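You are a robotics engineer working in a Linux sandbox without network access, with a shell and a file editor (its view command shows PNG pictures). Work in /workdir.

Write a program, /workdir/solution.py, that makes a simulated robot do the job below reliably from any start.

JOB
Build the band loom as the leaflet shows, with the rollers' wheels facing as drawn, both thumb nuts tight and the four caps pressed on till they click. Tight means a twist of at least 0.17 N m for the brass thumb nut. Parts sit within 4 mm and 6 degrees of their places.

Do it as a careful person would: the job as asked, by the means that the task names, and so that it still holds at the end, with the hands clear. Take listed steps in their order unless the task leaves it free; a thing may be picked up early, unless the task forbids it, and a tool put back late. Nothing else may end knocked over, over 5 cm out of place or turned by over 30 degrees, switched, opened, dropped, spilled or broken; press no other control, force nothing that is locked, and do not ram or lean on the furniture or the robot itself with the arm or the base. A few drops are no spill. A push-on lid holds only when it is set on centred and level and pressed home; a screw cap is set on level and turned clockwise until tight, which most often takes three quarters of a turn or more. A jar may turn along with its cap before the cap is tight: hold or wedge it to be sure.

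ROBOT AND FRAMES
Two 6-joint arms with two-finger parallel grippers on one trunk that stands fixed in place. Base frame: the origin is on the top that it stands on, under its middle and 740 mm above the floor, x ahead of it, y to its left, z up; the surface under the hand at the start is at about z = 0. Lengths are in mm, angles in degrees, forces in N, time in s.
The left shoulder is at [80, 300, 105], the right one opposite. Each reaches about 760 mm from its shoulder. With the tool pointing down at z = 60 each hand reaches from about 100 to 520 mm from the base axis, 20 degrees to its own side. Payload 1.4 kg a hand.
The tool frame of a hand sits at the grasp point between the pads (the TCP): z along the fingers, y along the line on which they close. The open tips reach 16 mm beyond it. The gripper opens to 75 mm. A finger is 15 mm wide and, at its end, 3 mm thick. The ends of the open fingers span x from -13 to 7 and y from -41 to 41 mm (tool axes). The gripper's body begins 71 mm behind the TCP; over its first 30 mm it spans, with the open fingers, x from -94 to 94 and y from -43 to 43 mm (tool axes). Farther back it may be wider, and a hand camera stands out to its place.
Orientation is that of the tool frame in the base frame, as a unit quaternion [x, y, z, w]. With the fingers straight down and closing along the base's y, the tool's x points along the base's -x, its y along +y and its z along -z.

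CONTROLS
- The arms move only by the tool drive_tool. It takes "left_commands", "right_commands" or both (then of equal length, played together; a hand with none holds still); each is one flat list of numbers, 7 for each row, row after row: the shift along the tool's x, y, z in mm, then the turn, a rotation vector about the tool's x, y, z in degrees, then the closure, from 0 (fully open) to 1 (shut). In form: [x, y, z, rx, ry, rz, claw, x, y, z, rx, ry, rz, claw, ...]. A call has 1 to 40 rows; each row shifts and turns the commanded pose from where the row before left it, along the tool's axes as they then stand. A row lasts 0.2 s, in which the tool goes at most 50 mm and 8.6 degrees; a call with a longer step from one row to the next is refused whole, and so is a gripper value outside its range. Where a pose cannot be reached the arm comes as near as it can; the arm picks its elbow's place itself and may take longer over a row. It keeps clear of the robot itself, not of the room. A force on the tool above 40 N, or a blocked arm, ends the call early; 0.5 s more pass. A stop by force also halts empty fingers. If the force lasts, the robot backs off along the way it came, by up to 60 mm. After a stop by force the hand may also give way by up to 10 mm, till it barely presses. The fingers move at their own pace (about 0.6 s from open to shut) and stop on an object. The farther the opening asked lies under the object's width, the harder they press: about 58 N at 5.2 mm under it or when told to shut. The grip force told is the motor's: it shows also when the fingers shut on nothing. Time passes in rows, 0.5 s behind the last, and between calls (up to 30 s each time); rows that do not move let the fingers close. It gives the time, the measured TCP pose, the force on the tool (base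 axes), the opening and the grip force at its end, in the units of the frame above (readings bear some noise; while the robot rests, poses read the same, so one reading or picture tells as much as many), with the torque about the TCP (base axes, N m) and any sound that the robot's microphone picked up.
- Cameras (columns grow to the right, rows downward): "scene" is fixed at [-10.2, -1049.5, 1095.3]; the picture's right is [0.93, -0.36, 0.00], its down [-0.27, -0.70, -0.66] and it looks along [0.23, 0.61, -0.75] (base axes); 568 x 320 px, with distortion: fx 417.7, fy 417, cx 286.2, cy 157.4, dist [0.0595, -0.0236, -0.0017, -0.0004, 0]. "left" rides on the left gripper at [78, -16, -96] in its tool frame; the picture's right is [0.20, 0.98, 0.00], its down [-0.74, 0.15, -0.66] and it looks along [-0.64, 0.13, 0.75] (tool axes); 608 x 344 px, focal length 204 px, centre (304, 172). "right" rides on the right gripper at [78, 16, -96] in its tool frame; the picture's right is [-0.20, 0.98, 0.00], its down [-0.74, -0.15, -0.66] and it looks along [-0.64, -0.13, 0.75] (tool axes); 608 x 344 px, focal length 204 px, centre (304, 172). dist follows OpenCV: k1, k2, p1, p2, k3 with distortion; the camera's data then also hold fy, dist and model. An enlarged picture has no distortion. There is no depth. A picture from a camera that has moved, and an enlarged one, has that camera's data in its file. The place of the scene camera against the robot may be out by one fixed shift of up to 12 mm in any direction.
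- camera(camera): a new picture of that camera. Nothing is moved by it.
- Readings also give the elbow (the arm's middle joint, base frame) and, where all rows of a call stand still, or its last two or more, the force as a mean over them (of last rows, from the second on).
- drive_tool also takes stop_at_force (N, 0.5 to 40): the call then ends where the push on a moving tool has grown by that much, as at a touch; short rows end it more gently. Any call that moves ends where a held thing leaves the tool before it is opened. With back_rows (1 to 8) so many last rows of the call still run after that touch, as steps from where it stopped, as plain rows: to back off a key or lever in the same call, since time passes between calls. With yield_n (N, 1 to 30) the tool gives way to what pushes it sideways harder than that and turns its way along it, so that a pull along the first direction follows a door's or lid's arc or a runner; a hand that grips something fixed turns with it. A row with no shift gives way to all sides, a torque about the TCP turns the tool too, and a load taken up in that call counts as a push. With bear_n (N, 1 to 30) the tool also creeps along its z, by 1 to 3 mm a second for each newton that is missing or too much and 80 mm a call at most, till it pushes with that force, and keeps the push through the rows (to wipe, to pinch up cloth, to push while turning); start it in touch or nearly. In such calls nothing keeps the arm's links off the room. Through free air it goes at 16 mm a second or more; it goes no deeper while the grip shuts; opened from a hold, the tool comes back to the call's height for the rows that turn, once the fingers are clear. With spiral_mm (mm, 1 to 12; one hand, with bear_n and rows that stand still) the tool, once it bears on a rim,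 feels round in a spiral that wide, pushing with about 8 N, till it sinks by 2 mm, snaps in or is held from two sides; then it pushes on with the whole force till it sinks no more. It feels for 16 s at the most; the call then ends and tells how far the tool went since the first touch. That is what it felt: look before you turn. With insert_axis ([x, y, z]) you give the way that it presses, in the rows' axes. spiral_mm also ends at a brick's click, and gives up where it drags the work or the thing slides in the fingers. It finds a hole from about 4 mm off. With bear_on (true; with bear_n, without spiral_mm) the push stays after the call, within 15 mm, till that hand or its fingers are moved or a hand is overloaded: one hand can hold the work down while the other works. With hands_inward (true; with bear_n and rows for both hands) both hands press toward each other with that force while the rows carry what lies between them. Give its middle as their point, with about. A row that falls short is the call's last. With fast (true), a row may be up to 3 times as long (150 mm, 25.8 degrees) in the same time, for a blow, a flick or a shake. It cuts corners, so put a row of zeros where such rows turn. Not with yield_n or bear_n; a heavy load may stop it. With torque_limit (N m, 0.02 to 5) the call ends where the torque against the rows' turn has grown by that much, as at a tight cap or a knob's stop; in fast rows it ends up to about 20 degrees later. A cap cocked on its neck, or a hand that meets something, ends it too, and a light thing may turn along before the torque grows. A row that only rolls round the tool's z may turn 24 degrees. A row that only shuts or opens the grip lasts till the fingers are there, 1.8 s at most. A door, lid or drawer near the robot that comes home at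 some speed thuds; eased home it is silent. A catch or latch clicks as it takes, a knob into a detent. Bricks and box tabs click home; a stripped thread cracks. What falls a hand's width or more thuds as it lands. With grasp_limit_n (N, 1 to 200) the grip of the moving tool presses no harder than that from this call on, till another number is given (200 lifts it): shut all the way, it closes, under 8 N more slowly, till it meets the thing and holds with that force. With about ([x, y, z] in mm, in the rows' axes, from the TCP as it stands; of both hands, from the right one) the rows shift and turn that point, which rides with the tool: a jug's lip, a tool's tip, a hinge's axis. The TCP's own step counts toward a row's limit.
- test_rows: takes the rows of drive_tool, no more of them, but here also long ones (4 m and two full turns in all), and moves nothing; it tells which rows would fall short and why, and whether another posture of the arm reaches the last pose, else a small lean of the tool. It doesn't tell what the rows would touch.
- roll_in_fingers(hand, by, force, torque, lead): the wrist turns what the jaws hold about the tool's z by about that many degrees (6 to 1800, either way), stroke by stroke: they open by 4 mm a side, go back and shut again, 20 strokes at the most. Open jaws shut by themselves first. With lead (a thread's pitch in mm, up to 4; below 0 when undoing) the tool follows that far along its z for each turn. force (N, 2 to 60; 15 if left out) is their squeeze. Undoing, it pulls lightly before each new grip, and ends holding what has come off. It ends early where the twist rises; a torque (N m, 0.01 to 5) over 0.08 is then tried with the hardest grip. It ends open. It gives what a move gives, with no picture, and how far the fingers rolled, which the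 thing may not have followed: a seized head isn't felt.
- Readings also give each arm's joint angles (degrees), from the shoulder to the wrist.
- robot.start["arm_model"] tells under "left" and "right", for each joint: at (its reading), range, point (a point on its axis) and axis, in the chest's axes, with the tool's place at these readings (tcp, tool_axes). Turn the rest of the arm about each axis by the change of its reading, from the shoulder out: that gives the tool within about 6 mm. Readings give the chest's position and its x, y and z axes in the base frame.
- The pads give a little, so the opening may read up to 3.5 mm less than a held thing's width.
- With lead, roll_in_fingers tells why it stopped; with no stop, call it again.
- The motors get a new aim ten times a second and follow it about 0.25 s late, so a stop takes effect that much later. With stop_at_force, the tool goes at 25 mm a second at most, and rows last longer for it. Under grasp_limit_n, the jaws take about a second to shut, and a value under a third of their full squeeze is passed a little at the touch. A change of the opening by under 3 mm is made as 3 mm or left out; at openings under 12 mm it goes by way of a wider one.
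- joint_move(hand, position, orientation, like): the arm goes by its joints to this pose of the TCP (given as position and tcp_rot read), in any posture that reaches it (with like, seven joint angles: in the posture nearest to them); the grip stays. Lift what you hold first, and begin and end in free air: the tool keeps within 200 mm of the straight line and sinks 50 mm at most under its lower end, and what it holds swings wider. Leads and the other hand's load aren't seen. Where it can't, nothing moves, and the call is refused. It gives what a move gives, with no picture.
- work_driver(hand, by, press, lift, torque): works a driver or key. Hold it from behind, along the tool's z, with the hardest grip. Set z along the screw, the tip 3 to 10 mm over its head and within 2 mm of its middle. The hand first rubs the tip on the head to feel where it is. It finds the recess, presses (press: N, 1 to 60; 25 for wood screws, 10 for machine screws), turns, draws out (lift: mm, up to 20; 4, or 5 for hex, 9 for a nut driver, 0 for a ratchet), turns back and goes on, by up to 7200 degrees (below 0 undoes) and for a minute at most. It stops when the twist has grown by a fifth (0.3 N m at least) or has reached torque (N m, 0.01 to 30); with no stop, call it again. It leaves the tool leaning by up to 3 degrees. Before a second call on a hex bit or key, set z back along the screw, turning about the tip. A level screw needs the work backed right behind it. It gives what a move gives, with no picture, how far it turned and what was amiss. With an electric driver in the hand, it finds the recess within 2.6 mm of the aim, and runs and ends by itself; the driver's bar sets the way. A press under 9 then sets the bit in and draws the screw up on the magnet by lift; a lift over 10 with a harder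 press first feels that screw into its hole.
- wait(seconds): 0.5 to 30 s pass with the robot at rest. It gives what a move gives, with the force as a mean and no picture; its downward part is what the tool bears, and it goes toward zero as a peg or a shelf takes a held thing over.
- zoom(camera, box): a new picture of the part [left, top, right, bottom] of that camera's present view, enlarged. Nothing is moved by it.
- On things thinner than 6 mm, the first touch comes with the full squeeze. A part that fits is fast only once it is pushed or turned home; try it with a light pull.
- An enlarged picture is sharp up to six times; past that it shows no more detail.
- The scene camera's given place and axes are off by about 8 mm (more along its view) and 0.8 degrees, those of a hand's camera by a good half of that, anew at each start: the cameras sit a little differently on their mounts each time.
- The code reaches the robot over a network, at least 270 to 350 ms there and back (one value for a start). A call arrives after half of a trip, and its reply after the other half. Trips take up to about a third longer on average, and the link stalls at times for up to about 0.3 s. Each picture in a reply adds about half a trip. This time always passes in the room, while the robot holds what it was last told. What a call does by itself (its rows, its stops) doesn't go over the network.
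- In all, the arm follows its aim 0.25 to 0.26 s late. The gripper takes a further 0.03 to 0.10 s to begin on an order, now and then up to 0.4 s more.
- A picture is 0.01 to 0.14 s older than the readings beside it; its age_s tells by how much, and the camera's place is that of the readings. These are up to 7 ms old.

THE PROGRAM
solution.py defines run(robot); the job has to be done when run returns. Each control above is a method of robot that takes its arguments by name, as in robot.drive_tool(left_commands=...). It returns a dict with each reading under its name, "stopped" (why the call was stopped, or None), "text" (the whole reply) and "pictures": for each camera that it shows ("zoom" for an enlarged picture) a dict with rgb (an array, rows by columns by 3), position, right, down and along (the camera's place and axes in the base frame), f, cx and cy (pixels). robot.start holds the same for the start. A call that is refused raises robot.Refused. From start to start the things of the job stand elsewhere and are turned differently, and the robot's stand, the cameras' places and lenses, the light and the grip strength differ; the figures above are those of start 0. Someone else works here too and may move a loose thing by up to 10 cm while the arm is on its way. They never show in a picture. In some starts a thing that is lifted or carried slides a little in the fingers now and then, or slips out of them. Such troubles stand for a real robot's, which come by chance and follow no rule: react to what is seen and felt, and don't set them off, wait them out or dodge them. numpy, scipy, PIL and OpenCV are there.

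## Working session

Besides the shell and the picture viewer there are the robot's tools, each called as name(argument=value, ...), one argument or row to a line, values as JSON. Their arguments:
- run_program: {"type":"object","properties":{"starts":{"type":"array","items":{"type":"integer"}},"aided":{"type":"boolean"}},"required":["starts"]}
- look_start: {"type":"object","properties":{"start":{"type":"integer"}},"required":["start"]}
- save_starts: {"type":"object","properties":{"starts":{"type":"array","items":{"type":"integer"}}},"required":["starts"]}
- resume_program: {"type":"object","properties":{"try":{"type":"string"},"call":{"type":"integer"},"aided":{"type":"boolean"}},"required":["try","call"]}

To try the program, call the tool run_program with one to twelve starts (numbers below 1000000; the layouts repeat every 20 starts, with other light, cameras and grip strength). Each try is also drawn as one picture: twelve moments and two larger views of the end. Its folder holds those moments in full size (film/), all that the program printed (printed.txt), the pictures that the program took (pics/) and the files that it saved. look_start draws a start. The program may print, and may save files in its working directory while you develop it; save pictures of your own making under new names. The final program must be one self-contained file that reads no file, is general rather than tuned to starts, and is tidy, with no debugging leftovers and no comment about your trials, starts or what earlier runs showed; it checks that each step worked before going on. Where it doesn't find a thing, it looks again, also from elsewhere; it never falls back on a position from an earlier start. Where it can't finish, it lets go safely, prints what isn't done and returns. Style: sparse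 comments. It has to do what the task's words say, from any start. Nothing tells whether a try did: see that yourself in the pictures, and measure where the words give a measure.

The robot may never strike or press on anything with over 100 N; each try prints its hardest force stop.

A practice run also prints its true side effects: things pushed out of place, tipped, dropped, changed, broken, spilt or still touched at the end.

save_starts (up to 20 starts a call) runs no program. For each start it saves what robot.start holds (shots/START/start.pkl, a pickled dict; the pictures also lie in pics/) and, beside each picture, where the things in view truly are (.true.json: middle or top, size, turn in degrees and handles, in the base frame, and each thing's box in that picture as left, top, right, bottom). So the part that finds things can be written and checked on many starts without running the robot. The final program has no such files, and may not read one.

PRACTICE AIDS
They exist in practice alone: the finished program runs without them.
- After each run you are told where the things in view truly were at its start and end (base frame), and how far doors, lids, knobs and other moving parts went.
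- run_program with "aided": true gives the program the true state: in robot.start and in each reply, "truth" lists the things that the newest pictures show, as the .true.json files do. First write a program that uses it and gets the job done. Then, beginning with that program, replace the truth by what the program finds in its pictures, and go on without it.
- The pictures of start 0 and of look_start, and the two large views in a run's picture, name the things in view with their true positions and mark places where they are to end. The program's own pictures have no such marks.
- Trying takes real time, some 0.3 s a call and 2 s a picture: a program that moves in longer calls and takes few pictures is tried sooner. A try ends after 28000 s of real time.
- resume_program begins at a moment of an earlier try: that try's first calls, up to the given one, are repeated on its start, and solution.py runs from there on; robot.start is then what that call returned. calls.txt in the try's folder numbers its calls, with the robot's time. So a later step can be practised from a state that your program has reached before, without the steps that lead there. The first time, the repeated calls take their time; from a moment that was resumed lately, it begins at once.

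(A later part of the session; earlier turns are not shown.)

run_program(
  starts=[1,2,3,4,5,6,7,9,10],
  aided=true,
)

```text
start 1: the program ran to its end; ended at 136 s after 56 calls; force stops 0; side effects: none; picture: runs/011_start1/film.png
truly, at the start (base frame, mm): notched loom post middle [258.0, 213.0, 54.0], turned -98.0 degrees; notched loom post middle [323.0, 204.0, 54.0], turned -98.0 degrees; notched loom post middle [247.0, 132.0, 54.0], turned -98.0 degrees; notched loom post middle [312.0, 123.0, 54.0], turned -98.0 degrees; green cloth roller middle [326.0, -388.0, 30.0], turned -90.0 degrees; red warp roller middle [326.0, -460.0, 30.0], turned -90.0 degrees; white warp comb middle [420.0, 101.0, 47.0], turned -98.0 degrees; orange card pack middle [421.0, 186.0, 37.0], turned -98.0 degrees; brown clamp bar middle [222.0, -564.0, 6.0], turned -53.0 degrees; black post cap middle [462.0, -101.0, 10.0], turned 37.0 degrees; black post cap middle [184.0, -111.0, 10.0], turned 61.0 degrees; black post cap middle [164.0, -163.0, 10.0], turned -162.0 degrees; black post cap middle [501.0, -155.0, 10.0], turned -128.0 degrees; brass thumb nut middle [490.0, -292.0, 7.0], turned 27.0 degrees; brass thumb nut middle [454.0, -545.0, 7.0], turned -32.0 degrees; green round bead middle [332.0, 325.0, 17.0], turned -90.0 degrees
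truly, at the end (base frame, mm): notched loom post middle [258.0, 213.0, 54.0], turned -98.0 degrees; notched loom post middle [323.0, 204.0, 54.0], turned -98.0 degrees; notched loom post middle [247.0, 132.0, 54.0], turned -98.0 degrees; notched loom post middle [312.0, 123.0, 54.0], turned -98.0 degrees; green cloth roller middle [326.0, -388.0, 30.0], turned -90.0 degrees; red warp roller middle [326.0, -460.0, 30.0], turned -90.0 degrees; white warp comb middle [420.0, 101.0, 47.0], turned -98.0 degrees; orange card pack middle [421.0, 186.0, 37.0], turned -98.0 degrees; brown clamp bar middle [222.0, -564.0, 6.0], turned -53.0 degrees; black post cap middle [462.0, -101.0, 10.0], turned 37.0 degrees; black post cap middle [184.0, -111.0, 10.0], turned 61.0 degrees; black post cap middle [164.0, -163.0, 10.0], turned -162.0 degrees; black post cap middle [501.0, -155.0, 10.0], turned -128.0 degrees; brass thumb nut middle [490.0, -292.0, 7.0], turned 27.0 degrees; brass thumb nut middle [454.0, -545.0, 7.0], turned -32.0 degrees; brass dome nut middle [274.0, 435.0, 17.0], turned 90.0 degrees
[ 333.26 -139.35] -88.8 20 cpu 10 t 135.6

start 2: the program crashed; ended at 4 s after 2 calls; force stops 0; side effects: none; picture: runs/011_start2/film.png
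truly, at the start (base frame, mm): notched loom post middle [269.0, 171.0, 54.0], turned -94.0 degrees; notched loom post middle [334.0, 166.0, 54.0], turned -94.0 degrees; notched loom post middle [263.0, 89.0, 54.0], turned -94.0 degrees; notched loom post middle [328.0, 84.0, 54.0], turned -94.0 degrees; green cloth roller middle [326.0, -438.0, 30.0], turned -90.0 degrees; red warp roller middle [326.0, -510.0, 30.0], turned -90.0 degrees; white warp comb middle [437.0, 69.0, 47.0], turned -94.0 degrees; orange card pack middle [433.0, 153.0, 37.0], turned -94.0 degrees; brown clamp bar middle [600.0, -568.0, 6.0], turned 112.0 degrees; black post cap middle [469.0, -248.0, 10.0], turned 132.0 degrees; black post cap middle [492.0, -338.0, 10.0], turned 32.0 degrees; black post cap middle [451.0, -158.0, 10.0], turned -84.0 degrees; black post cap middle [497.0, -77.0, 10.0], turned 4.0 degrees; brass thumb nut middle [241.0, -610.0, 7.0], turned 29.0 degrees; brass thumb nut middle [199.0, -522.0, 7.0], turned 27.0 degrees; wooden top ring middle [442.0, 330.0, 22.0], turned -90.0 degrees
truly, at the end (base frame, mm): notched loom post middle [269.0, 171.0, 54.0], turned -94.0 degrees; notched loom post middle [334.0, 166.0, 54.0], turned -94.0 degrees; notched loom post middle [263.0, 89.0, 54.0], turned -94.0 degrees; notched loom post middle [328.0, 84.0, 54.0], turned -94.0 degrees; green cloth roller middle [326.0, -438.0, 30.0], turned -90.0 degrees; red warp roller middle [326.0, -510.0, 30.0], turned -90.0 degrees; white warp comb middle [437.0, 69.0, 47.0], turned -94.0 degrees; orange card pack middle [433.0, 153.0, 37.0], turned -94.0 degrees; brown clamp bar middle [600.0, -568.0, 6.0], turned 112.0 degrees; black post cap middle [469.0, -248.0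, 10.0], turned 132.0 degrees; black post cap middle [492.0, -338.0, 10.0], turned 32.0 degrees; black post cap middle [451.0, -158.0, 10.0], turned -84.0 degrees; black post cap middle [497.0, -77.0, 10.0], turned 4.0 degrees; brass thumb nut middle [241.0, -610.0, 7.0], turned 29.0 degrees; brass thumb nut middle [199.0, -522.0, 7.0], turned 27.0 degrees; wooden top ring middle [442.0, 330.0, 22.0], turned -90.0 degrees
Traceback (most recent call last):
  File "solution.py", line 6, in run
    for h in w.hands: h.sync(); w.park(h); log('mount',h.fit_mount())
                                ~~~~~~^^^
  File "<string>", line 931, in park
  File "<string>", line 926, in travel
  File "<string>", line 752, in follow
  File "<string>", line 718, in send
  File "/workdir/dev/devlog.py", line 18, in call
    try: r=fn(**kw)
           ~~^^^^^^
Refused: -0.0013333333333331865 is not a number from 0 to 1

start 3: the program crashed; ended at 4 s after 2 calls; force stops 0; side effects: none; picture: runs/011_start3/film.png
truly, at the start (base frame, mm): notched loom post middle [240.0, 164.0, 54.0], turned -91.0 degrees; notched loom post middle [305.0, 163.0, 54.0], turned -91.0 degrees; notched loom post middle [238.0, 82.0, 54.0], turned -91.0 degrees; notched loom post middle [303.0, 81.0, 54.0], turned -91.0 degrees; green cloth roller middle [326.0, -438.0, 30.0], turned -90.0 degrees; red warp roller middle [326.0, -510.0, 30.0], turned -90.0 degrees; white warp comb middle [413.0, 71.0, 47.0], turned -91.0 degrees; orange card pack middle [405.0, 155.0, 37.0], turned -91.0 degrees; brown clamp bar middle [198.0, -355.0, 6.0], turned -45.0 degrees; black post cap middle [439.0, -13.0, 10.0], turned 0.0 degrees; black post cap middle [430.0, -336.0, 10.0],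 turned 45.0 degrees; black post cap middle [489.0, -175.0, 10.0], turned 23.0 degrees; black post cap middle [466.0, -275.0, 10.0], turned -61.0 degrees; brass thumb nut middle [345.0, -386.0, 9.0], turned -11.0 degrees; brass thumb nut middle [378.0, -612.0, 7.0], turned -71.0 degrees; wooden top ring middle [442.0, 330.0, 22.0], turned -90.0 degrees
truly, at the end (base frame, mm): notched loom post middle [240.0, 164.0, 54.0], turned -91.0 degrees; notched loom post middle [305.0, 163.0, 54.0], turned -91.0 degrees; notched loom post middle [238.0, 82.0, 54.0], turned -91.0 degrees; notched loom post middle [303.0, 81.0, 54.0], turned -91.0 degrees; green cloth roller middle [326.0, -438.0, 30.0], turned -90.0 degrees; red warp roller middle [326.0, -510.0, 30.0], turned -90.0 degrees; white warp comb middle [413.0, 71.0, 47.0], turned -91.0 degrees; orange card pack middle [405.0, 155.0, 37.0], turned -91.0 degrees; brown clamp bar middle [198.0, -355.0, 6.0], turned -45.0 degrees; black post cap middle [439.0, -13.0, 10.0], turned 0.0 degrees; black post cap middle [430.0, -336.0, 10.0], turned 45.0 degrees; black post cap middle [489.0, -175.0, 10.0], turned 23.0 degrees; black post cap middle [466.0, -275.0, 10.0], turned -61.0 degrees; brass thumb nut middle [345.0, -386.0, 9.0], turned -11.0 degrees; brass thumb nut middle [378.0, -612.0, 7.0], turned -71.0 degrees; wooden top ring middle [442.0, 330.0, 22.0], turned -90.0 degrees
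Traceback (most recent call last):
  File "solution.py", line 6, in run
    for h in w.hands: h.sync(); w.park(h); log('mount',h.fit_mount())
                                ~~~~~~^^^
  File "<string>", line 931, in park
  File "<string>", line 926, in travel
  File "<string>", line 752, in follow
  File "<string>", line 718, in send
  File "/workdir/dev/devlog.py", line 18, in call
    try: r=fn(**kw)
           ~~^^^^^^
Refused: -0.0013333333333331865 is not a number from 0 to 1

start 4: the program ran to its end; ended at 118 s after 54 calls; force stops 0; side effects: none; picture: runs/011_start4/film.png
truly, at the start (base frame, mm): notched loom post middle [258.0, 220.0, 54.0], turned -92.0 degrees; notched loom post middle [323.0, 217.0, 54.0], turned -92.0 degrees; notched loom post middle [255.0, 138.0, 54.0], turned -92.0 degrees; notched loom post middle [319.0, 135.0, 54.0], turned -92.0 degrees; green cloth roller middle [326.0, -388.0, 30.0], turned -90.0 degrees; red warp roller middle [326.0, -460.0, 30.0], turned -90.0 degrees; white warp comb middle [429.0, 124.0, 47.0], turned -92.0 degrees; orange card pack middle [423.0, 208.0, 37.0], turned -92.0 degrees; brown clamp bar middle [462.0, -389.0, 14.0], turned -90.0 degrees; black post cap middle [441.0, -221.0, 10.0], turned -40.0 degrees; black post cap middle [515.0, -277.0, 10.0], turned -78.0 degrees; brass thumb nut middle [228.0, -368.0, 9.0], turned 14.0 degrees; brass thumb nut middle [364.0, -538.0, 7.0], turned -86.0 degrees; green round bead middle [332.0, 325.0, 17.0], turned -90.0 degrees; wooden top ring middle [442.0, 380.0, 22.0], turned -90.0 degrees; grey parts board middle [382.0, 380.0, 9.0], turned -90.0 degrees
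truly, at the end (base frame, mm): notched loom post middle [258.0, 220.0, 54.0], turned -92.0 degrees; notched loom post middle [323.0, 217.0, 54.0], turned -92.0 degrees; notched loom post middle [255.0, 138.0, 54.0], turned -92.0 degrees; notched loom post middle [319.0, 135.0, 54.0], turned -92.0 degrees; green cloth roller middle [326.0, -388.0, 30.0], turned -90.0 degrees; red warp roller middle [326.0, -460.0, 30.0], turned -90.0 degrees; white warp comb middle [429.0, 124.0, 47.0], turned -92.0 degrees; orange card pack middle [423.0, 208.0, 37.0], turned -92.0 degrees; brown clamp bar middle [462.0, -389.0, 14.0], turned -90.0 degrees; black post cap middle [190.0, -206.0, 10.0], turned -82.0 degrees; black post cap middle [441.0, -221.0, 10.0], turned -40.0 degrees; black post cap middle [515.0, -277.0, 10.0], turned -78.0 degrees; black post cap middle [140.0, -188.0, 10.0], turned 83.0 degrees; brass thumb nut middle [228.0, -368.0, 9.0], turned 14.0 degrees; brass thumb nut middle [364.0, -538.0, 7.0], turned -86.0 degrees; brass candle cup middle [332.0, 415.0, 25.0], turned -90.0 degrees
truly, parts that move: teal kit box left back ear turns from 90 (shut) to 0 (open) degrees: 0 at the start, 0 to 0 on the way, 0 at the end; teal kit box left side turns from 90 (shut) to 0 (open) degrees: 0 at the start, 0 to 0 on the way, 0 at the end
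[ 334.62 -141.66] -90.9 19 cpu 10 t 118.2

start 5: the program ran to its end; ended at 106 s after 56 calls; force stops 0; side effects: none; picture: runs/011_start5/film.png
truly, at the start (base frame, mm): notched loom post middle [256.0, 329.0, 54.0], turned -87.0 degrees; notched loom post middle [321.0, 332.0, 54.0], turned -87.0 degrees; notched loom post middle [261.0, 247.0, 54.0], turned -87.0 degrees; notched loom post middle [326.0, 250.0, 54.0], turned -87.0 degrees; green cloth roller middle [312.0, -271.0, 30.0], turned -106.0 degrees; red warp roller middle [293.0, -340.0, 30.0], turned -106.0 degrees; white warp comb middle [436.0, 249.0, 47.0], turned -87.0 degrees; orange card pack middle [421.0, 333.0, 37.0], turned -87.0 degrees; brown clamp bar middle [443.0, -309.0, 14.0], turned -106.0 degrees; black post cap middle [209.0, 53.0, 10.0], turned 22.0 degrees; black post cap middle [488.0, 108.0, 10.0], turned 171.0 degrees; black post cap middle [459.0, 22.0, 10.0], turned 19.0 degrees; black post cap middle [563.0, -376.0, 10.0], turned -140.0 degrees; brass thumb nut middle [507.0, -57.0, 7.0], turned -53.0 degrees; brass thumb nut middle [439.0, -55.0, 7.0], turned 97.0 degrees; blue parts rack middle [364.0, 293.0, 10.0], turned -87.0 degrees
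truly, at the end (base frame, mm): notched loom post middle [256.0, 329.0, 54.0], turned -87.0 degrees; notched loom post middle [321.0, 332.0, 54.0], turned -87.0 degrees; notched loom post middle [261.0, 247.0, 54.0], turned -87.0 degrees; notched loom post middle [326.0, 250.0, 54.0], turned -87.0 degrees; green cloth roller middle [312.0, -271.0, 30.0], turned -106.0 degrees; red warp roller middle [293.0, -340.0, 30.0], turned -106.0 degrees; white warp comb middle [436.0, 249.0, 47.0], turned -87.0 degrees; orange card pack middle [421.0, 333.0, 37.0], turned -87.0 degrees; brown clamp bar middle [443.0, -309.0, 14.0], turned -106.0 degrees; black post cap middle [209.0, 53.0, 10.0], turned 22.0 degrees; black post cap middle [488.0, 108.0, 10.0], turned 171.0 degrees; black post cap middle [459.0, 22.0, 10.0], turned 19.0 degrees; black post cap middle [563.0, -376.0, 10.0], turned -140.0 degrees; brass thumb nut middle [507.0, -57.0, 7.0], turned -53.0 degrees; brass thumb nut middle [439.0, -55.0, 7.0], turned 97.0 degrees; brass dome nut middle [274.0, 475.0, 17.0], turned 90.0 degrees
truly, parts that move: teal kit box left side turns from 90 (shut) to 0 (open) degrees: 0 at the start, 0 to 0 on the way, 0 at the end; teal kit box left back ear turns from 90 (shut) to 0 (open) degrees: 0 at the start, 0 to 0 on the way, 0 at the end; teal kit box left lid wing turns from 90 (shut) to 0 (open) degrees: 0 at the start, 0 to 0 on the way, 0 at the end
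[325.5    7.68] -90.7 20 cpu 10 t 105.7

start 6: the program crashed; ended at 4 s after 2 calls; force stops 0; side effects: none; picture: runs/011_start6/film.png
truly, at the start (base frame, mm): notched loom post middle [247.0, 245.0, 54.0], turned -94.0 degrees; notched loom post middle [312.0, 241.0, 54.0], turned -94.0 degrees; notched loom post middle [242.0, 163.0, 54.0], turned -94.0 degrees; notched loom post middle [307.0, 159.0, 54.0], turned -94.0 degrees; green cloth roller middle [245.0, -327.0, 30.0], turned -89.0 degrees; red warp roller middle [245.0, -399.0, 30.0], turned -89.0 degrees; white warp comb middle [416.0, 145.0, 47.0], turned -94.0 degrees; orange card pack middle [412.0, 229.0, 37.0], turned -94.0 degrees; brown clamp bar middle [467.0, -76.0, 6.0], turned -165.0 degrees; black post cap middle [428.0, 39.0, 10.0], turned -4.0 degrees; black post cap middle [128.0, -100.0, 10.0], turned 36.0 degrees; black post cap middle [444.0, -217.0, 10.0], turned 11.0 degrees; black post cap middle [503.0, -224.0, 10.0], turned 129.0 degrees; brass thumb nut middle [349.0, -532.0, 7.0], turned 84.0 degrees; brass thumb nut middle [425.0, -483.0, 7.0], turned 88.0 degrees; green round bead middle [332.0, 375.0, 17.0], turned -90.0 degrees
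truly, at the end (base frame, mm): notched loom post middle [247.0, 245.0, 54.0], turned -94.0 degrees; notched loom post middle [312.0, 241.0, 54.0], turned -94.0 degrees; notched loom post middle [242.0, 163.0, 54.0], turned -94.0 degrees; notched loom post middle [307.0, 159.0, 54.0], turned -94.0 degrees; green cloth roller middle [245.0, -327.0, 30.0], turned -89.0 degrees; red warp roller middle [245.0, -399.0, 30.0], turned -89.0 degrees; white warp comb middle [416.0, 145.0, 47.0], turned -94.0 degrees; orange card pack middle [412.0, 229.0, 37.0], turned -94.0 degrees; brown clamp bar middle [467.0, -76.0, 6.0], turned -165.0 degrees; black post cap middle [428.0, 39.0, 10.0], turned -4.0 degrees; black post cap middle [128.0, -100.0, 10.0], turned 36.0 degrees; black post cap middle [444.0, -217.0, 10.0], turned 11.0 degrees; black post cap middle [503.0, -224.0, 10.0], turned 129.0 degrees; brass thumb nut middle [349.0, -532.0, 7.0], turned 84.0 degrees; brass thumb nut middle [425.0, -483.0, 7.0], turned 88.0 degrees; green round bead middle [332.0, 375.0, 17.0], turned -90.0 degrees
Traceback (most recent call last):
  File "solution.py", line 6, in run
    for h in w.hands: h.sync(); w.park(h); log('mount',h.fit_mount())
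                                ~~~~~~^^^
  File "<string>", line 931, in park
  File "<string>", line 926, in travel
  File "<string>", line 752, in follow
  File "<string>", line 718, in send
  File "/workdir/dev/devlog.py", line 18, in call
    try: r=fn(**kw)
           ~~^^^^^^
Refused: -0.0013333333333331865 is not a number from 0 to 1

start 7: the program ran to its end; ended at 132 s after 58 calls; force stops 0; side effects: none; picture: runs/011_start7/film.png
truly, at the start (base frame, mm): notched loom post middle [189.0, 196.0, 54.0], turned -90.0 degrees; notched loom post middle [254.0, 195.0, 54.0], turned -90.0 degrees; notched loom post middle [189.0, 114.0, 54.0], turned -90.0 degrees; notched loom post middle [254.0, 113.0, 54.0], turned -90.0 degrees; green cloth roller middle [276.0, -388.0, 30.0], turned -90.0 degrees; red warp roller middle [276.0, -460.0, 30.0], turned -90.0 degrees; white warp comb middle [364.0, 106.0, 47.0], turned -90.0 degrees; orange card pack middle [354.0, 190.0, 37.0], turned -90.0 degrees; brown clamp bar middle [411.0, -439.0, 14.0], turned 127.0 degrees; black post cap middle [409.0, -142.0, 10.0], turned 144.0 degrees; black post cap middle [174.0, -91.0, 10.0], turned 75.0 degrees; black post cap middle [435.0, -303.0, 10.0], turned 65.0 degrees; black post cap middle [417.0, -245.0, 10.0], turned -95.0 degrees; brass thumb nut middle [412.0, -543.0, 7.0], turned 161.0 degrees; brass thumb nut middle [150.0, -285.0, 7.0], turned -66.0 degrees; wooden top ring middle [392.0, 380.0, 22.0], turned -90.0 degrees
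truly, at the end (base frame, mm): notched loom post middle [189.0, 196.0, 54.0], turned -90.0 degrees; notched loom post middle [254.0, 195.0, 54.0], turned -90.0 degrees; notched loom post middle [189.0, 114.0, 54.0], turned -90.0 degrees; notched loom post middle [254.0, 113.0, 54.0], turned -90.0 degrees; green cloth roller middle [276.0, -388.0, 30.0], turned -90.0 degrees; red warp roller middle [276.0, -460.0, 30.0], turned -90.0 degrees; white warp comb middle [364.0, 106.0, 47.0], turned -90.0 degrees; orange card pack middle [354.0, 190.0, 37.0], turned -90.0 degrees; brown clamp bar middle [411.0, -439.0, 14.0], turned 127.0 degrees; black post cap middle [409.0, -142.0, 10.0], turned 144.0 degrees; black post cap middle [174.0, -91.0, 10.0], turned 75.0 degrees; black post cap middle [435.0, -303.0, 10.0], turned 65.0 degrees; black post cap middle [417.0, -245.0, 10.0], turned -95.0 degrees; brass thumb nut middle [412.0, -543.0, 7.0], turned 161.0 degrees; brass thumb nut middle [150.0, -285.0, 7.0], turned -66.0 degrees; brass dome nut middle [224.0, 435.0, 17.0], turned 90.0 degrees
[ 278.91 -143.  ] -91.0 21 cpu 10 t 131.7

start 9: the program ran to its end; ended at 143 s after 58 calls; force stops 0; side effects: none; picture: runs/011_start9/film.png
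truly, at the start (base frame, mm): notched loom post middle [262.0, 266.0, 54.0], turned -92.0 degrees; notched loom post middle [327.0, 264.0, 54.0], turned -92.0 degrees; notched loom post middle [259.0, 184.0, 54.0], turned -92.0 degrees; green cloth roller middle [316.0, -336.0, 30.0], turned -89.0 degrees; red warp roller middle [317.0, -408.0, 30.0], turned -89.0 degrees; white warp comb middle [433.0, 171.0, 47.0], turned -92.0 degrees; orange card pack middle [427.0, 255.0, 37.0], turned -92.0 degrees; brown clamp bar middle [324.0, -510.0, 6.0], turned 129.0 degrees; black post cap middle [182.0, -102.0, 10.0], turned 143.0 degrees; black post cap middle [221.0, -36.0, 10.0], turned -115.0 degrees; black post cap middle [508.0, -82.0, 10.0], turned -157.0 degrees; black post cap middle [479.0, -220.0, 10.0], turned 112.0 degrees; brass thumb nut middle [467.0, -134.0, 7.0], turned -159.0 degrees; brass thumb nut middle [478.0, -510.0, 7.0], turned 5.0 degrees; blue parts rack middle [365.0, 221.0, 10.0], turned -92.0 degrees; blue parts board middle [373.0, -371.0, 16.0], turned -89.0 degrees
truly, at the end (base frame, mm): notched loom post middle [262.0, 266.0, 54.0], turned -92.0 degrees; notched loom post middle [327.0, 264.0, 54.0], turned -92.0 degrees; notched loom post middle [259.0, 184.0, 54.0], turned -92.0 degrees; notched loom post middle [324.0, 182.0, 54.0], turned -92.0 degrees; green cloth roller middle [316.0, -336.0, 30.0], turned -89.0 degrees; red warp roller middle [317.0, -408.0, 30.0], turned -89.0 degrees; white warp comb middle [433.0, 171.0, 47.0], turned -92.0 degrees; orange card pack middle [427.0, 255.0, 37.0], turned -92.0 degrees; brown clamp bar middle [324.0, -510.0, 6.0], turned 129.0 degrees; black post cap middle [182.0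, -102.0, 10.0], turned 143.0 degrees; black post cap middle [221.0, -36.0, 10.0], turned -115.0 degrees; black post cap middle [508.0, -82.0, 10.0], turned -157.0 degrees; black post cap middle [479.0, -220.0, 10.0], turned 112.0 degrees; brass thumb nut middle [467.0, -134.0, 7.0], turned -159.0 degrees; brass thumb nut middle [478.0, -510.0, 7.0], turned 5.0 degrees; brass dome nut middle [274.0, 430.0, 17.0], turned 90.0 degrees
truly, parts that move: teal kit box left side turns from 90 (shut) to 0 (open) degrees: 0 at the start, 0 to 0 on the way, 0 at the end
[331.12 -93.59] -90.3 21 cpu 11 t 142.9

start 10: the program ran to its end; ended at 128 s after 54 calls; force stops 0; side effects: none; picture: runs/011_start10/film.png
truly, at the start (base frame, mm): notched loom post middle [264.0, 164.0, 54.0], turned -96.0 degrees; notched loom post middle [329.0, 158.0, 54.0], turned -96.0 degrees; notched loom post middle [256.0, 83.0, 54.0], turned -96.0 degrees; notched loom post middle [321.0, 76.0, 54.0], turned -96.0 degrees; green cloth roller middle [309.0, -426.0, 30.0], turned -93.0 degrees; red warp roller middle [305.0, -498.0, 30.0], turned -93.0 degrees; white warp comb middle [430.0, 59.0, 47.0], turned -96.0 degrees; orange card pack middle [428.0, 143.0, 37.0], turned -96.0 degrees; brown clamp bar middle [444.0, -434.0, 14.0], turned -93.0 degrees; black post cap middle [498.0, -166.0, 10.0], turned 158.0 degrees; black post cap middle [468.0, -223.0, 10.0], turned 141.0 degrees; black post cap middle [210.0, -223.0, 10.0], turned -39.0 degrees; black post cap middle [461.0, -116.0, 10.0], turned -98.0 degrees; brass thumb nut middle [536.0, -599.0, 7.0], turned 120.0 degrees; brass thumb nut middle [323.0, -603.0, 7.0], turned -166.0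 degrees; wooden top ring middle [442.0, 330.0, 22.0], turned -90.0 degrees
truly, at the end (base frame, mm): notched loom post middle [264.0, 164.0, 54.0], turned -96.0 degrees; notched loom post middle [329.0, 158.0, 54.0], turned -96.0 degrees; notched loom post middle [256.0, 83.0, 54.0], turned -96.0 degrees; notched loom post middle [321.0, 76.0, 54.0], turned -96.0 degrees; green cloth roller middle [309.0, -426.0, 30.0], turned -93.0 degrees; red warp roller middle [305.0, -498.0, 30.0], turned -93.0 degrees; white warp comb middle [430.0, 59.0, 47.0], turned -96.0 degrees; orange card pack middle [428.0, 143.0, 37.0], turned -96.0 degrees; brown clamp bar middle [444.0, -434.0, 14.0], turned -93.0 degrees; black post cap middle [498.0, -166.0, 10.0], turned 158.0 degrees; black post cap middle [468.0, -223.0, 10.0], turned 141.0 degrees; black post cap middle [210.0, -223.0, 10.0], turned -39.0 degrees; black post cap middle [461.0, -116.0, 10.0], turned -98.0 degrees; brass thumb nut middle [536.0, -599.0, 7.0], turned 120.0 degrees; brass thumb nut middle [323.0, -603.0, 7.0], turned -166.0 degrees; brass dome nut middle [274.0, 385.0, 17.0], turned 90.0 degrees
[ 314.54 -194.25] -90.4 19 cpu 10 t 127.8
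```

run_program(
  starts=[11,12,13,14,15,16,17,18,19],
  aided=true,
)

```text
start 11: the program ran to its end; ended at 129 s after 58 calls; force stops 0; side effects: none; picture: runs/012_start11/film.png
truly, at the start (base frame, mm): notched loom post middle [260.0, 259.0, 54.0], turned -93.0 degrees; notched loom post middle [325.0, 256.0, 54.0], turned -93.0 degrees; notched loom post middle [255.0, 177.0, 54.0], turned -93.0 degrees; notched loom post middle [320.0, 174.0, 54.0], turned -93.0 degrees; green cloth roller middle [326.0, -338.0, 30.0], turned -90.0 degrees; red warp roller middle [326.0, -410.0, 30.0], turned -90.0 degrees; white warp comb middle [430.0, 161.0, 47.0], turned -93.0 degrees; orange card pack middle [424.0, 245.0, 37.0], turned -93.0 degrees; brown clamp bar middle [467.0, -221.0, 6.0], turned 116.0 degrees; black post cap middle [451.0, -118.0, 10.0], turned 132.0 degrees; black post cap middle [472.0, -51.0, 10.0], turned -2.0 degrees; black post cap middle [470.0, -498.0, 10.0], turned -71.0 degrees; brass thumb nut middle [451.0, -377.0, 15.0], turned -129.0 degrees; brass thumb nut middle [201.0, -348.0, 7.0], turned 35.0 degrees; blue parts board middle [382.0, -375.0, 16.0], turned -90.0 degrees; green round bead middle [332.0, 375.0, 17.0], turned -90.0 degrees
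truly, at the end (base frame, mm): notched loom post middle [260.0, 259.0, 54.0], turned -93.0 degrees; notched loom post middle [325.0, 256.0, 54.0], turned -93.0 degrees; notched loom post middle [255.0, 177.0, 54.0], turned -93.0 degrees; notched loom post middle [320.0, 174.0, 54.0], turned -93.0 degrees; green cloth roller middle [326.0, -338.0, 30.0], turned -90.0 degrees; red warp roller middle [326.0, -410.0, 30.0], turned -90.0 degrees; white warp comb middle [430.0, 161.0, 47.0], turned -93.0 degrees; orange card pack middle [424.0, 245.0, 37.0], turned -93.0 degrees; brown clamp bar middle [467.0, -221.0, 6.0], turned 116.0 degrees; black post cap middle [451.0, -118.0, 10.0], turned 132.0 degrees; black post cap middle [472.0, -51.0, 10.0], turned -2.0 degrees; black post cap middle [470.0, -498.0, 10.0], turned -71.0 degrees; brass thumb nut middle [451.0, -377.0, 15.0], turned -129.0 degrees; brass thumb nut middle [201.0, -348.0, 7.0], turned 35.0 degrees; brass dome nut middle [274.0, 485.0, 17.0], turned 90.0 degrees; brass dome nut middle [274.0, 430.0, 17.0], turned 90.0 degrees
truly, parts that move: teal kit box left side turns from 90 (shut) to 0 (open) degrees: 0 at the start, 0 to 0 on the way, 0 at the end; teal kit box left front ear turns from 90 (shut) to 0 (open) degrees: -0 at the start, -0 to -0 on the way, -0 at the end
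[341.08 -88.52] -89.5 21 cpu 11 t 128.9

start 12: the program crashed; ended at 4 s after 2 calls; force stops 0; side effects: none; picture: runs/012_start12/film.png
truly, at the start (base frame, mm): notched loom post middle [239.0, 271.0, 54.0], turned -91.0 degrees; notched loom post middle [304.0, 271.0, 54.0], turned -91.0 degrees; notched loom post middle [238.0, 189.0, 54.0], turned -91.0 degrees; notched loom post middle [303.0, 189.0, 54.0], turned -91.0 degrees; green cloth roller middle [314.0, -339.0, 30.0], turned -87.0 degrees; red warp roller middle [318.0, -410.0, 30.0], turned -87.0 degrees; white warp comb middle [413.0, 180.0, 47.0], turned -91.0 degrees; orange card pack middle [404.0, 265.0, 37.0], turned -91.0 degrees; brown clamp bar middle [605.0, -482.0, 6.0], turned 150.0 degrees; black post cap middle [199.0, -157.0, 10.0], turned -65.0 degrees; black post cap middle [185.0, -87.0, 10.0], turned 118.0 degrees; black post cap middle [216.0, -22.0, 10.0], turned -128.0 degrees; black post cap middle [484.0, -111.0, 10.0], turned -100.0 degrees; brass thumb nut middle [440.0, -48.0, 7.0], turned 172.0 degrees; brass thumb nut middle [457.0, -518.0, 7.0], turned -96.0 degrees; blue parts rack middle [343.0, 229.0, 10.0], turned -91.0 degrees
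truly, at the end (base frame, mm): notched loom post middle [239.0, 271.0, 54.0], turned -91.0 degrees; notched loom post middle [304.0, 271.0, 54.0], turned -91.0 degrees; notched loom post middle [238.0, 189.0, 54.0], turned -91.0 degrees; notched loom post middle [303.0, 189.0, 54.0], turned -91.0 degrees; green cloth roller middle [314.0, -339.0, 30.0], turned -87.0 degrees; red warp roller middle [318.0, -410.0, 30.0], turned -87.0 degrees; white warp comb middle [413.0, 180.0, 47.0], turned -91.0 degrees; orange card pack middle [404.0, 265.0, 37.0], turned -91.0 degrees; brown clamp bar middle [605.0, -482.0, 6.0], turned 150.0 degrees; black post cap middle [199.0, -157.0, 10.0], turned -65.0 degrees; black post cap middle [185.0, -87.0, 10.0], turned 118.0 degrees; black post cap middle [216.0, -22.0, 10.0], turned -128.0 degrees; black post cap middle [484.0, -111.0, 10.0], turned -100.0 degrees; brass thumb nut middle [440.0, -48.0, 7.0], turned 172.0 degrees; brass thumb nut middle [457.0, -518.0, 7.0], turned -96.0 degrees; blue parts rack middle [343.0, 229.0, 10.0], turned -91.0 degrees
Traceback (most recent call last):
  File "solution.py", line 6, in run
    for h in w.hands: h.sync(); w.park(h); log('mount',h.fit_mount())
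                                ~~~~~~^^^
  File "<string>", line 931, in park
  File "<string>", line 926, in travel
  File "<string>", line 752, in follow
  File "<string>", line 718, in send
  File "/workdir/dev/devlog.py", line 18, in call
    try: r=fn(**kw)
           ~~^^^^^^
Refused: -0.0013333333333331865 is not a number from 0 to 1

start 13: the program ran to its end; ended at 121 s after 54 calls; force stops 0; side effects: none; picture: runs/012_start13/film.png
truly, at the start (base frame, mm): notched loom post middle [271.0, 250.0, 54.0], turned -92.0 degrees; notched loom post middle [336.0, 248.0, 54.0], turned -92.0 degrees; notched loom post middle [333.0, 166.0, 54.0], turned -92.0 degrees; green cloth roller middle [326.0, -338.0, 30.0], turned -90.0 degrees; red warp roller middle [326.0, -410.0, 30.0], turned -90.0 degrees; white warp comb middle [442.0, 155.0, 47.0], turned -92.0 degrees; orange card pack middle [436.0, 239.0, 37.0], turned -92.0 degrees; brown clamp bar middle [462.0, -339.0, 14.0], turned -90.0 degrees; black post cap middle [486.0, -251.0, 10.0], turned -129.0 degrees; black post cap middle [194.0, -150.0, 10.0], turned -127.0 degrees; black post cap middle [436.0, -180.0, 10.0], turned 65.0 degrees; black post cap middle [486.0, -125.0, 10.0], turned -148.0 degrees; brass thumb nut middle [304.0, -520.0, 7.0], turned 148.0 degrees; brass thumb nut middle [494.0, 33.0, 7.0], turned -101.0 degrees; blue parts board middle [382.0, -375.0, 16.0], turned -90.0 degrees; green round bead middle [332.0, 375.0, 17.0], turned -90.0 degrees
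truly, at the end (base frame, mm): notched loom post middle [271.0, 250.0, 54.0], turned -92.0 degrees; notched loom post middle [336.0, 248.0, 54.0], turned -92.0 degrees; notched loom post middle [268.0, 168.0, 54.0], turned -92.0 degrees; notched loom post middle [333.0, 166.0, 54.0], turned -92.0 degrees; green cloth roller middle [326.0, -338.0, 30.0], turned -90.0 degrees; red warp roller middle [326.0, -410.0, 30.0], turned -90.0 degrees; white warp comb middle [442.0, 155.0, 47.0], turned -92.0 degrees; orange card pack middle [436.0, 239.0, 37.0], turned -92.0 degrees; brown clamp bar middle [462.0, -339.0, 14.0], turned -90.0 degrees; black post cap middle [486.0, -251.0, 10.0], turned -129.0 degrees; black post cap middle [194.0, -150.0, 10.0], turned -127.0 degrees; black post cap middle [436.0, -180.0, 10.0], turned 65.0 degrees; brass thumb nut middle [304.0, -520.0, 7.0], turned 148.0 degrees; brass thumb nut middle [494.0, 33.0, 7.0], turned -101.0 degrees; brass dome nut middle [274.0, 485.0, 17.0], turned 90.0 degrees; brass dome nut middle [274.0, 430.0, 17.0], turned 90.0 degrees
truly, parts that move: teal kit box left side turns from 90 (shut) to 0 (open) degrees: 0 at the start, 0 to 0 on the way, 0 at the end
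[334.14 -89.38] -89.8 19 cpu 10 t 120.7

start 14: the program ran to its end; ended at 133 s after 58 calls; force stops 0; side effects: none; picture: runs/012_start14/film.png
truly, at the start (base frame, mm): notched loom post middle [262.0, 318.0, 54.0], turned -95.0 degrees; notched loom post middle [326.0, 312.0, 54.0], turned -95.0 degrees; notched loom post middle [254.0, 236.0, 54.0], turned -95.0 degrees; notched loom post middle [319.0, 230.0, 54.0], turned -95.0 degrees; green cloth roller middle [326.0, -288.0, 30.0], turned -90.0 degrees; red warp roller middle [326.0, -360.0, 30.0], turned -90.0 degrees; white warp comb middle [427.0, 213.0, 47.0], turned -95.0 degrees; orange card pack middle [425.0, 297.0, 37.0], turned -95.0 degrees; brown clamp bar middle [493.0, -144.0, 6.0], turned -16.0 degrees; black post cap middle [484.0, 60.0, 10.0], turned -118.0 degrees; black post cap middle [429.0, 22.0, 10.0], turned 51.0 degrees; black post cap middle [436.0, -192.0, 10.0], turned -77.0 degrees; black post cap middle [189.0, -56.0, 10.0], turned 55.0 degrees; brass thumb nut middle [463.0, -37.0, 7.0], turned 62.0 degrees; brass thumb nut middle [289.0, -468.0, 7.0], turned -117.0 degrees; blue parts board middle [382.0, -325.0, 16.0], turned -90.0 degrees
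truly, at the end (base frame, mm): notched loom post middle [262.0, 318.0, 54.0], turned -95.0 degrees; notched loom post middle [326.0, 312.0, 54.0], turned -95.0 degrees; notched loom post middle [254.0, 236.0, 54.0], turned -95.0 degrees; notched loom post middle [319.0, 230.0, 54.0], turned -95.0 degrees; green cloth roller middle [326.0, -288.0, 30.0], turned -90.0 degrees; red warp roller middle [326.0, -360.0, 30.0], turned -90.0 degrees; white warp comb middle [427.0, 213.0, 47.0], turned -95.0 degrees; orange card pack middle [425.0, 297.0, 37.0], turned -95.0 degrees; brown clamp bar middle [493.0, -144.0, 6.0], turned -16.0 degrees; black post cap middle [484.0, 60.0, 10.0], turned -118.0 degrees; black post cap middle [429.0, 22.0, 10.0], turned 51.0 degrees; black post cap middle [436.0, -192.0, 10.0], turned -77.0 degrees; black post cap middle [189.0, -56.0, 10.0], turned 55.0 degrees; brass thumb nut middle [463.0, -37.0, 7.0], turned 62.0 degrees; brass thumb nut middle [289.0, -468.0, 7.0], turned -117.0 degrees; brass dome nut middle [274.0, 480.0, 17.0], turned 90.0 degrees
truly, parts that move: teal kit box left side turns from 90 (shut) to 0 (open) degrees: 0 at the start, 0 to 0 on the way, 0 at the end; teal kit box left back ear turns from 90 (shut) to 0 (open) degrees: 0 at the start, 0 to 0 on the way, 0 at the end
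[324.74 -41.65] -90.4 21 cpu 11 t 133.2

start 15: the program ran to its end; ended at 126 s after 58 calls; force stops 0; side effects: none; picture: runs/012_start15/film.png
truly, at the start (base frame, mm): notched loom post middle [171.0, 205.0, 54.0], turned -90.0 degrees; notched loom post middle [236.0, 205.0, 54.0], turned -90.0 degrees; notched loom post middle [171.0, 123.0, 54.0], turned -90.0 degrees; notched loom post middle [236.0, 123.0, 54.0], turned -90.0 degrees; green cloth roller middle [195.0, -421.0, 30.0], turned -83.0 degrees; white warp comb middle [346.0, 116.0, 47.0], turned -90.0 degrees; orange card pack middle [336.0, 200.0, 37.0], turned -90.0 degrees; brown clamp bar middle [408.0, -175.0, 6.0], turned 2.0 degrees; black post cap middle [133.0, -189.0, 10.0], turned -97.0 degrees; black post cap middle [394.0, -34.0, 10.0], turned -137.0 degrees; black post cap middle [342.0, -96.0, 10.0], turned 106.0 degrees; black post cap middle [87.0, -70.0, 10.0], turned -161.0 degrees; brass thumb nut middle [341.0, -391.0, 15.0], turned -138.0 degrees; brass thumb nut middle [348.0, -228.0, 7.0], turned 121.0 degrees; wooden top ring middle [342.0, 380.0, 22.0], turned -90.0 degrees; loom leaflet middle [541.0, -230.0, 133.0], turned -90.0 degrees
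truly, at the end (base frame, mm): notched loom post middle [171.0, 205.0, 54.0], turned -90.0 degrees; notched loom post middle [171.0, 123.0, 54.0], turned -90.0 degrees; notched loom post middle [236.0, 123.0, 54.0], turned -90.0 degrees; green cloth roller middle [195.0, -421.0, 30.0], turned -83.0 degrees; red warp roller middle [204.0, -492.0, 30.0], turned -83.0 degrees; white warp comb middle [346.0, 116.0, 47.0], turned -90.0 degrees; orange card pack middle [336.0, 200.0, 37.0], turned -90.0 degrees; brown clamp bar middle [408.0, -175.0, 6.0], turned 2.0 degrees; black post cap middle [133.0, -189.0, 10.0], turned -97.0 degrees; black post cap middle [394.0, -34.0, 10.0], turned -137.0 degrees; black post cap middle [342.0, -96.0, 10.0], turned 106.0 degrees; black post cap middle [87.0, -70.0, 10.0], turned -161.0 degrees; brass thumb nut middle [341.0, -391.0, 15.0], turned -138.0 degrees; brass thumb nut middle [348.0, -228.0, 7.0], turned 121.0 degrees; brass candle cup middle [232.0, 415.0, 25.0], turned -90.0 degrees; blue parts board middle [255.0, -450.0, 16.0], turned -83.0 degrees
[ 227.59 -139.83] -89.8 21 cpu 11 t 126.2

start 16: the program ran to its end; ended at 131 s after 58 calls; force stops 0; side effects: none; picture: runs/012_start16/film.png
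truly, at the start (base frame, mm): notched loom post middle [198.0, 219.0, 54.0], turned -92.0 degrees; notched loom post middle [263.0, 216.0, 54.0], turned -92.0 degrees; notched loom post middle [195.0, 137.0, 54.0], turned -92.0 degrees; notched loom post middle [260.0, 134.0, 54.0], turned -92.0 degrees; green cloth roller middle [276.0, -388.0, 30.0], turned -90.0 degrees; red warp roller middle [276.0, -460.0, 30.0], turned -90.0 degrees; white warp comb middle [369.0, 123.0, 47.0], turned -92.0 degrees; orange card pack middle [363.0, 207.0, 37.0], turned -92.0 degrees; brown clamp bar middle [415.0, -451.0, 14.0], turned 105.0 degrees; black post cap middle [457.0, -38.0, 10.0], turned 58.0 degrees; black post cap middle [455.0, -239.0, 10.0], turned -21.0 degrees; black post cap middle [381.0, -109.0, 10.0], turned 15.0 degrees; black post cap middle [162.0, -233.0, 10.0], turned -124.0 degrees; brass thumb nut middle [192.0, -572.0, 7.0], turned -27.0 degrees; brass thumb nut middle [425.0, -569.0, 7.0], turned 9.0 degrees; wooden top ring middle [392.0, 380.0, 22.0], turned -90.0 degrees
truly, at the end (base frame, mm): notched loom post middle [198.0, 219.0, 54.0], turned -92.0 degrees; notched loom post middle [263.0, 216.0, 54.0], turned -92.0 degrees; notched loom post middle [195.0, 137.0, 54.0], turned -92.0 degrees; notched loom post middle [260.0, 134.0, 54.0], turned -92.0 degrees; green cloth roller middle [276.0, -388.0, 30.0], turned -90.0 degrees; red warp roller middle [276.0, -460.0, 30.0], turned -90.0 degrees; white warp comb middle [369.0, 123.0, 47.0], turned -92.0 degrees; orange card pack middle [363.0, 207.0, 37.0], turned -92.0 degrees; brown clamp bar middle [415.0, -451.0, 14.0], turned 105.0 degrees; black post cap middle [457.0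, -38.0, 10.0], turned 58.0 degrees; black post cap middle [455.0, -239.0, 10.0], turned -21.0 degrees; black post cap middle [381.0, -109.0, 10.0], turned 15.0 degrees; black post cap middle [162.0, -233.0, 10.0], turned -124.0 degrees; brass thumb nut middle [192.0, -572.0, 7.0], turned -27.0 degrees; brass thumb nut middle [425.0, -569.0, 7.0], turned 9.0 degrees; brass candle cup middle [282.0, 415.0, 25.0], turned -90.0 degrees
[ 282.89 -138.4 ] -88.9 21 cpu 11 t 130.4

start 17: the program ran to its end; ended at 126 s after 54 calls; force stops 0; side effects: none; picture: runs/012_start17/film.png
truly, at the start (base frame, mm): notched loom post middle [275.0, 166.0, 54.0], turned -92.0 degrees; notched loom post middle [340.0, 163.0, 54.0], turned -92.0 degrees; notched loom post middle [272.0, 84.0, 54.0], turned -92.0 degrees; notched loom post middle [337.0, 81.0, 54.0], turned -92.0 degrees; green cloth roller middle [307.0, -439.0, 30.0], turned -90.0 degrees; red warp roller middle [308.0, -511.0, 30.0], turned -90.0 degrees; white warp comb middle [446.0, 70.0, 47.0], turned -92.0 degrees; orange card pack middle [440.0, 155.0, 37.0], turned -92.0 degrees; brown clamp bar middle [471.0, -487.0, 14.0], turned 161.0 degrees; black post cap middle [466.0, -171.0, 10.0], turned -174.0 degrees; black post cap middle [497.0, -291.0, 10.0], turned 96.0 degrees; black post cap middle [470.0, -28.0, 10.0], turned -52.0 degrees; brass thumb nut middle [443.0, -254.0, 7.0], turned -21.0 degrees; brass thumb nut middle [255.0, -629.0, 7.0], turned 119.0 degrees; wooden top ring middle [442.0, 330.0, 22.0], turned -90.0 degrees; grey parts board middle [382.0, 330.0, 9.0], turned -90.0 degrees
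truly, at the end (base frame, mm): notched loom post middle [275.0, 166.0, 54.0], turned -92.0 degrees; notched loom post middle [340.0, 163.0, 54.0], turned -92.0 degrees; notched loom post middle [272.0, 84.0, 54.0], turned -92.0 degrees; notched loom post middle [337.0, 81.0, 54.0], turned -92.0 degrees; green cloth roller middle [307.0, -439.0, 30.0], turned -90.0 degrees; red warp roller middle [308.0, -511.0, 30.0], turned -90.0 degrees; white warp comb middle [446.0, 70.0, 47.0], turned -92.0 degrees; orange card pack middle [440.0, 155.0, 37.0], turned -92.0 degrees; brown clamp bar middle [471.0, -487.0, 14.0], turned 161.0 degrees; black post cap middle [153.0, -201.0, 10.0], turned -20.0 degrees; black post cap middle [466.0, -171.0, 10.0], turned -174.0 degrees; black post cap middle [497.0, -291.0, 10.0], turned 96.0 degrees; black post cap middle [470.0, -28.0, 10.0], turned -52.0 degrees; brass thumb nut middle [443.0, -254.0, 7.0], turned -21.0 degrees; brass thumb nut middle [255.0, -629.0, 7.0], turned 119.0 degrees; brass candle cup middle [332.0, 365.0, 25.0], turned -90.0 degrees
[ 326.2  -188.71] -89.6 19 cpu 10 t 125.7

start 18: the program crashed; ended at 4 s after 2 calls; force stops 0; side effects: none; picture: runs/012_start18/film.png
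truly, at the start (base frame, mm): notched loom post middle [256.0, 323.0, 54.0], turned -93.0 degrees; notched loom post middle [321.0, 320.0, 54.0], turned -93.0 degrees; notched loom post middle [252.0, 241.0, 54.0], turned -93.0 degrees; notched loom post middle [317.0, 238.0, 54.0], turned -93.0 degrees; green cloth roller middle [326.0, -288.0, 30.0], turned -90.0 degrees; red warp roller middle [326.0, -360.0, 30.0], turned -90.0 degrees; white warp comb middle [426.0, 226.0, 47.0], turned -93.0 degrees; orange card pack middle [420.0, 310.0, 37.0], turned -93.0 degrees; brown clamp bar middle [462.0, -289.0, 14.0], turned -90.0 degrees; black post cap middle [446.0, 3.0, 10.0], turned 12.0 degrees; black post cap middle [133.0, -98.0, 10.0], turned 117.0 degrees; black post cap middle [462.0, -46.0, 10.0], turned 36.0 degrees; black post cap middle [506.0, -111.0, 10.0], turned -161.0 degrees; brass thumb nut middle [202.0, -311.0, 7.0], turned -108.0 degrees; brass thumb nut middle [481.0, -191.0, 7.0], turned -145.0 degrees; blue parts board middle [382.0, -325.0, 16.0], turned -90.0 degrees
truly, at the end (base frame, mm): notched loom post middle [256.0, 323.0, 54.0], turned -93.0 degrees; notched loom post middle [321.0, 320.0, 54.0], turned -93.0 degrees; notched loom post middle [252.0, 241.0, 54.0], turned -93.0 degrees; notched loom post middle [317.0, 238.0, 54.0], turned -93.0 degrees; green cloth roller middle [326.0, -288.0, 30.0], turned -90.0 degrees; red warp roller middle [326.0, -360.0, 30.0], turned -90.0 degrees; white warp comb middle [426.0, 226.0, 47.0], turned -93.0 degrees; orange card pack middle [420.0, 310.0, 37.0], turned -93.0 degrees; brown clamp bar middle [462.0, -289.0, 14.0], turned -90.0 degrees; black post cap middle [446.0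, 3.0, 10.0], turned 12.0 degrees; black post cap middle [133.0, -98.0, 10.0], turned 117.0 degrees; black post cap middle [462.0, -46.0, 10.0], turned 36.0 degrees; black post cap middle [506.0, -111.0, 10.0], turned -161.0 degrees; brass thumb nut middle [202.0, -311.0, 7.0], turned -108.0 degrees; brass thumb nut middle [481.0, -191.0, 7.0], turned -145.0 degrees; blue parts board middle [382.0, -325.0, 16.0], turned -90.0 degrees
Traceback (most recent call last):
  File "solution.py", line 6, in run
    for h in w.hands: h.sync(); w.park(h); log('mount',h.fit_mount())
                                ~~~~~~^^^
  File "<string>", line 931, in park
  File "<string>", line 926, in travel
  File "<string>", line 752, in follow
  File "<string>", line 718, in send
  File "/workdir/dev/devlog.py", line 18, in call
    try: r=fn(**kw)
           ~~^^^^^^
Refused: -0.0013333333333331865 is not a number from 0 to 1

start 19: the program ran to its end; ended at 123 s after 56 calls; force stops 0; side effects: none; picture: runs/012_start19/film.png
truly, at the start (base frame, mm): notched loom post middle [248.0, 164.0, 54.0], turned -96.0 degrees; notched loom post middle [313.0, 157.0, 54.0], turned -96.0 degrees; notched loom post middle [239.0, 83.0, 54.0], turned -96.0 degrees; notched loom post middle [304.0, 76.0, 54.0], turned -96.0 degrees; green cloth roller middle [244.0, -498.0, 30.0], turned -74.0 degrees; red warp roller middle [264.0, -567.0, 30.0], turned -74.0 degrees; white warp comb middle [413.0, 57.0, 47.0], turned -96.0 degrees; orange card pack middle [412.0, 141.0, 37.0], turned -96.0 degrees; brown clamp bar middle [374.0, -461.0, 14.0], turned -74.0 degrees; black post cap middle [505.0, -62.0, 10.0], turned 107.0 degrees; black post cap middle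 [500.0, -314.0, 10.0], turned 140.0 degrees; black post cap middle [170.0, -346.0, 10.0], turned -41.0 degrees; black post cap middle [468.0, -175.0, 10.0], turned -3.0 degrees; brass thumb nut middle [448.0, -304.0, 7.0], turned -90.0 degrees; brass thumb nut middle [497.0, -380.0, 7.0], turned -78.0 degrees; wooden top ring middle [442.0, 330.0, 22.0], turned -90.0 degrees
truly, at the end (base frame, mm): notched loom post middle [248.0, 164.0, 54.0], turned -96.0 degrees; notched loom post middle [313.0, 157.0, 54.0], turned -96.0 degrees; notched loom post middle [239.0, 83.0, 54.0], turned -96.0 degrees; notched loom post middle [304.0, 76.0, 54.0], turned -96.0 degrees; green cloth roller middle [244.0, -498.0, 30.0], turned -74.0 degrees; red warp roller middle [264.0, -567.0, 30.0], turned -74.0 degrees; white warp comb middle [413.0, 57.0, 47.0], turned -96.0 degrees; orange card pack middle [412.0, 141.0, 37.0], turned -96.0 degrees; brown clamp bar middle [374.0, -461.0, 14.0], turned -74.0 degrees; black post cap middle [505.0, -62.0, 10.0], turned 107.0 degrees; black post cap middle [500.0, -314.0, 10.0], turned 140.0 degrees; black post cap middle [170.0, -346.0, 10.0], turned -41.0 degrees; black post cap middle [468.0, -175.0, 10.0], turned -3.0 degrees; brass thumb nut middle [448.0, -304.0, 7.0], turned -90.0 degrees; brass thumb nut middle [497.0, -380.0, 7.0], turned -78.0 degrees; brass dome nut middle [274.0, 385.0, 17.0], turned 90.0 degrees
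[ 343.85 -188.81] -89.8 20 cpu 11 t 123.3
```

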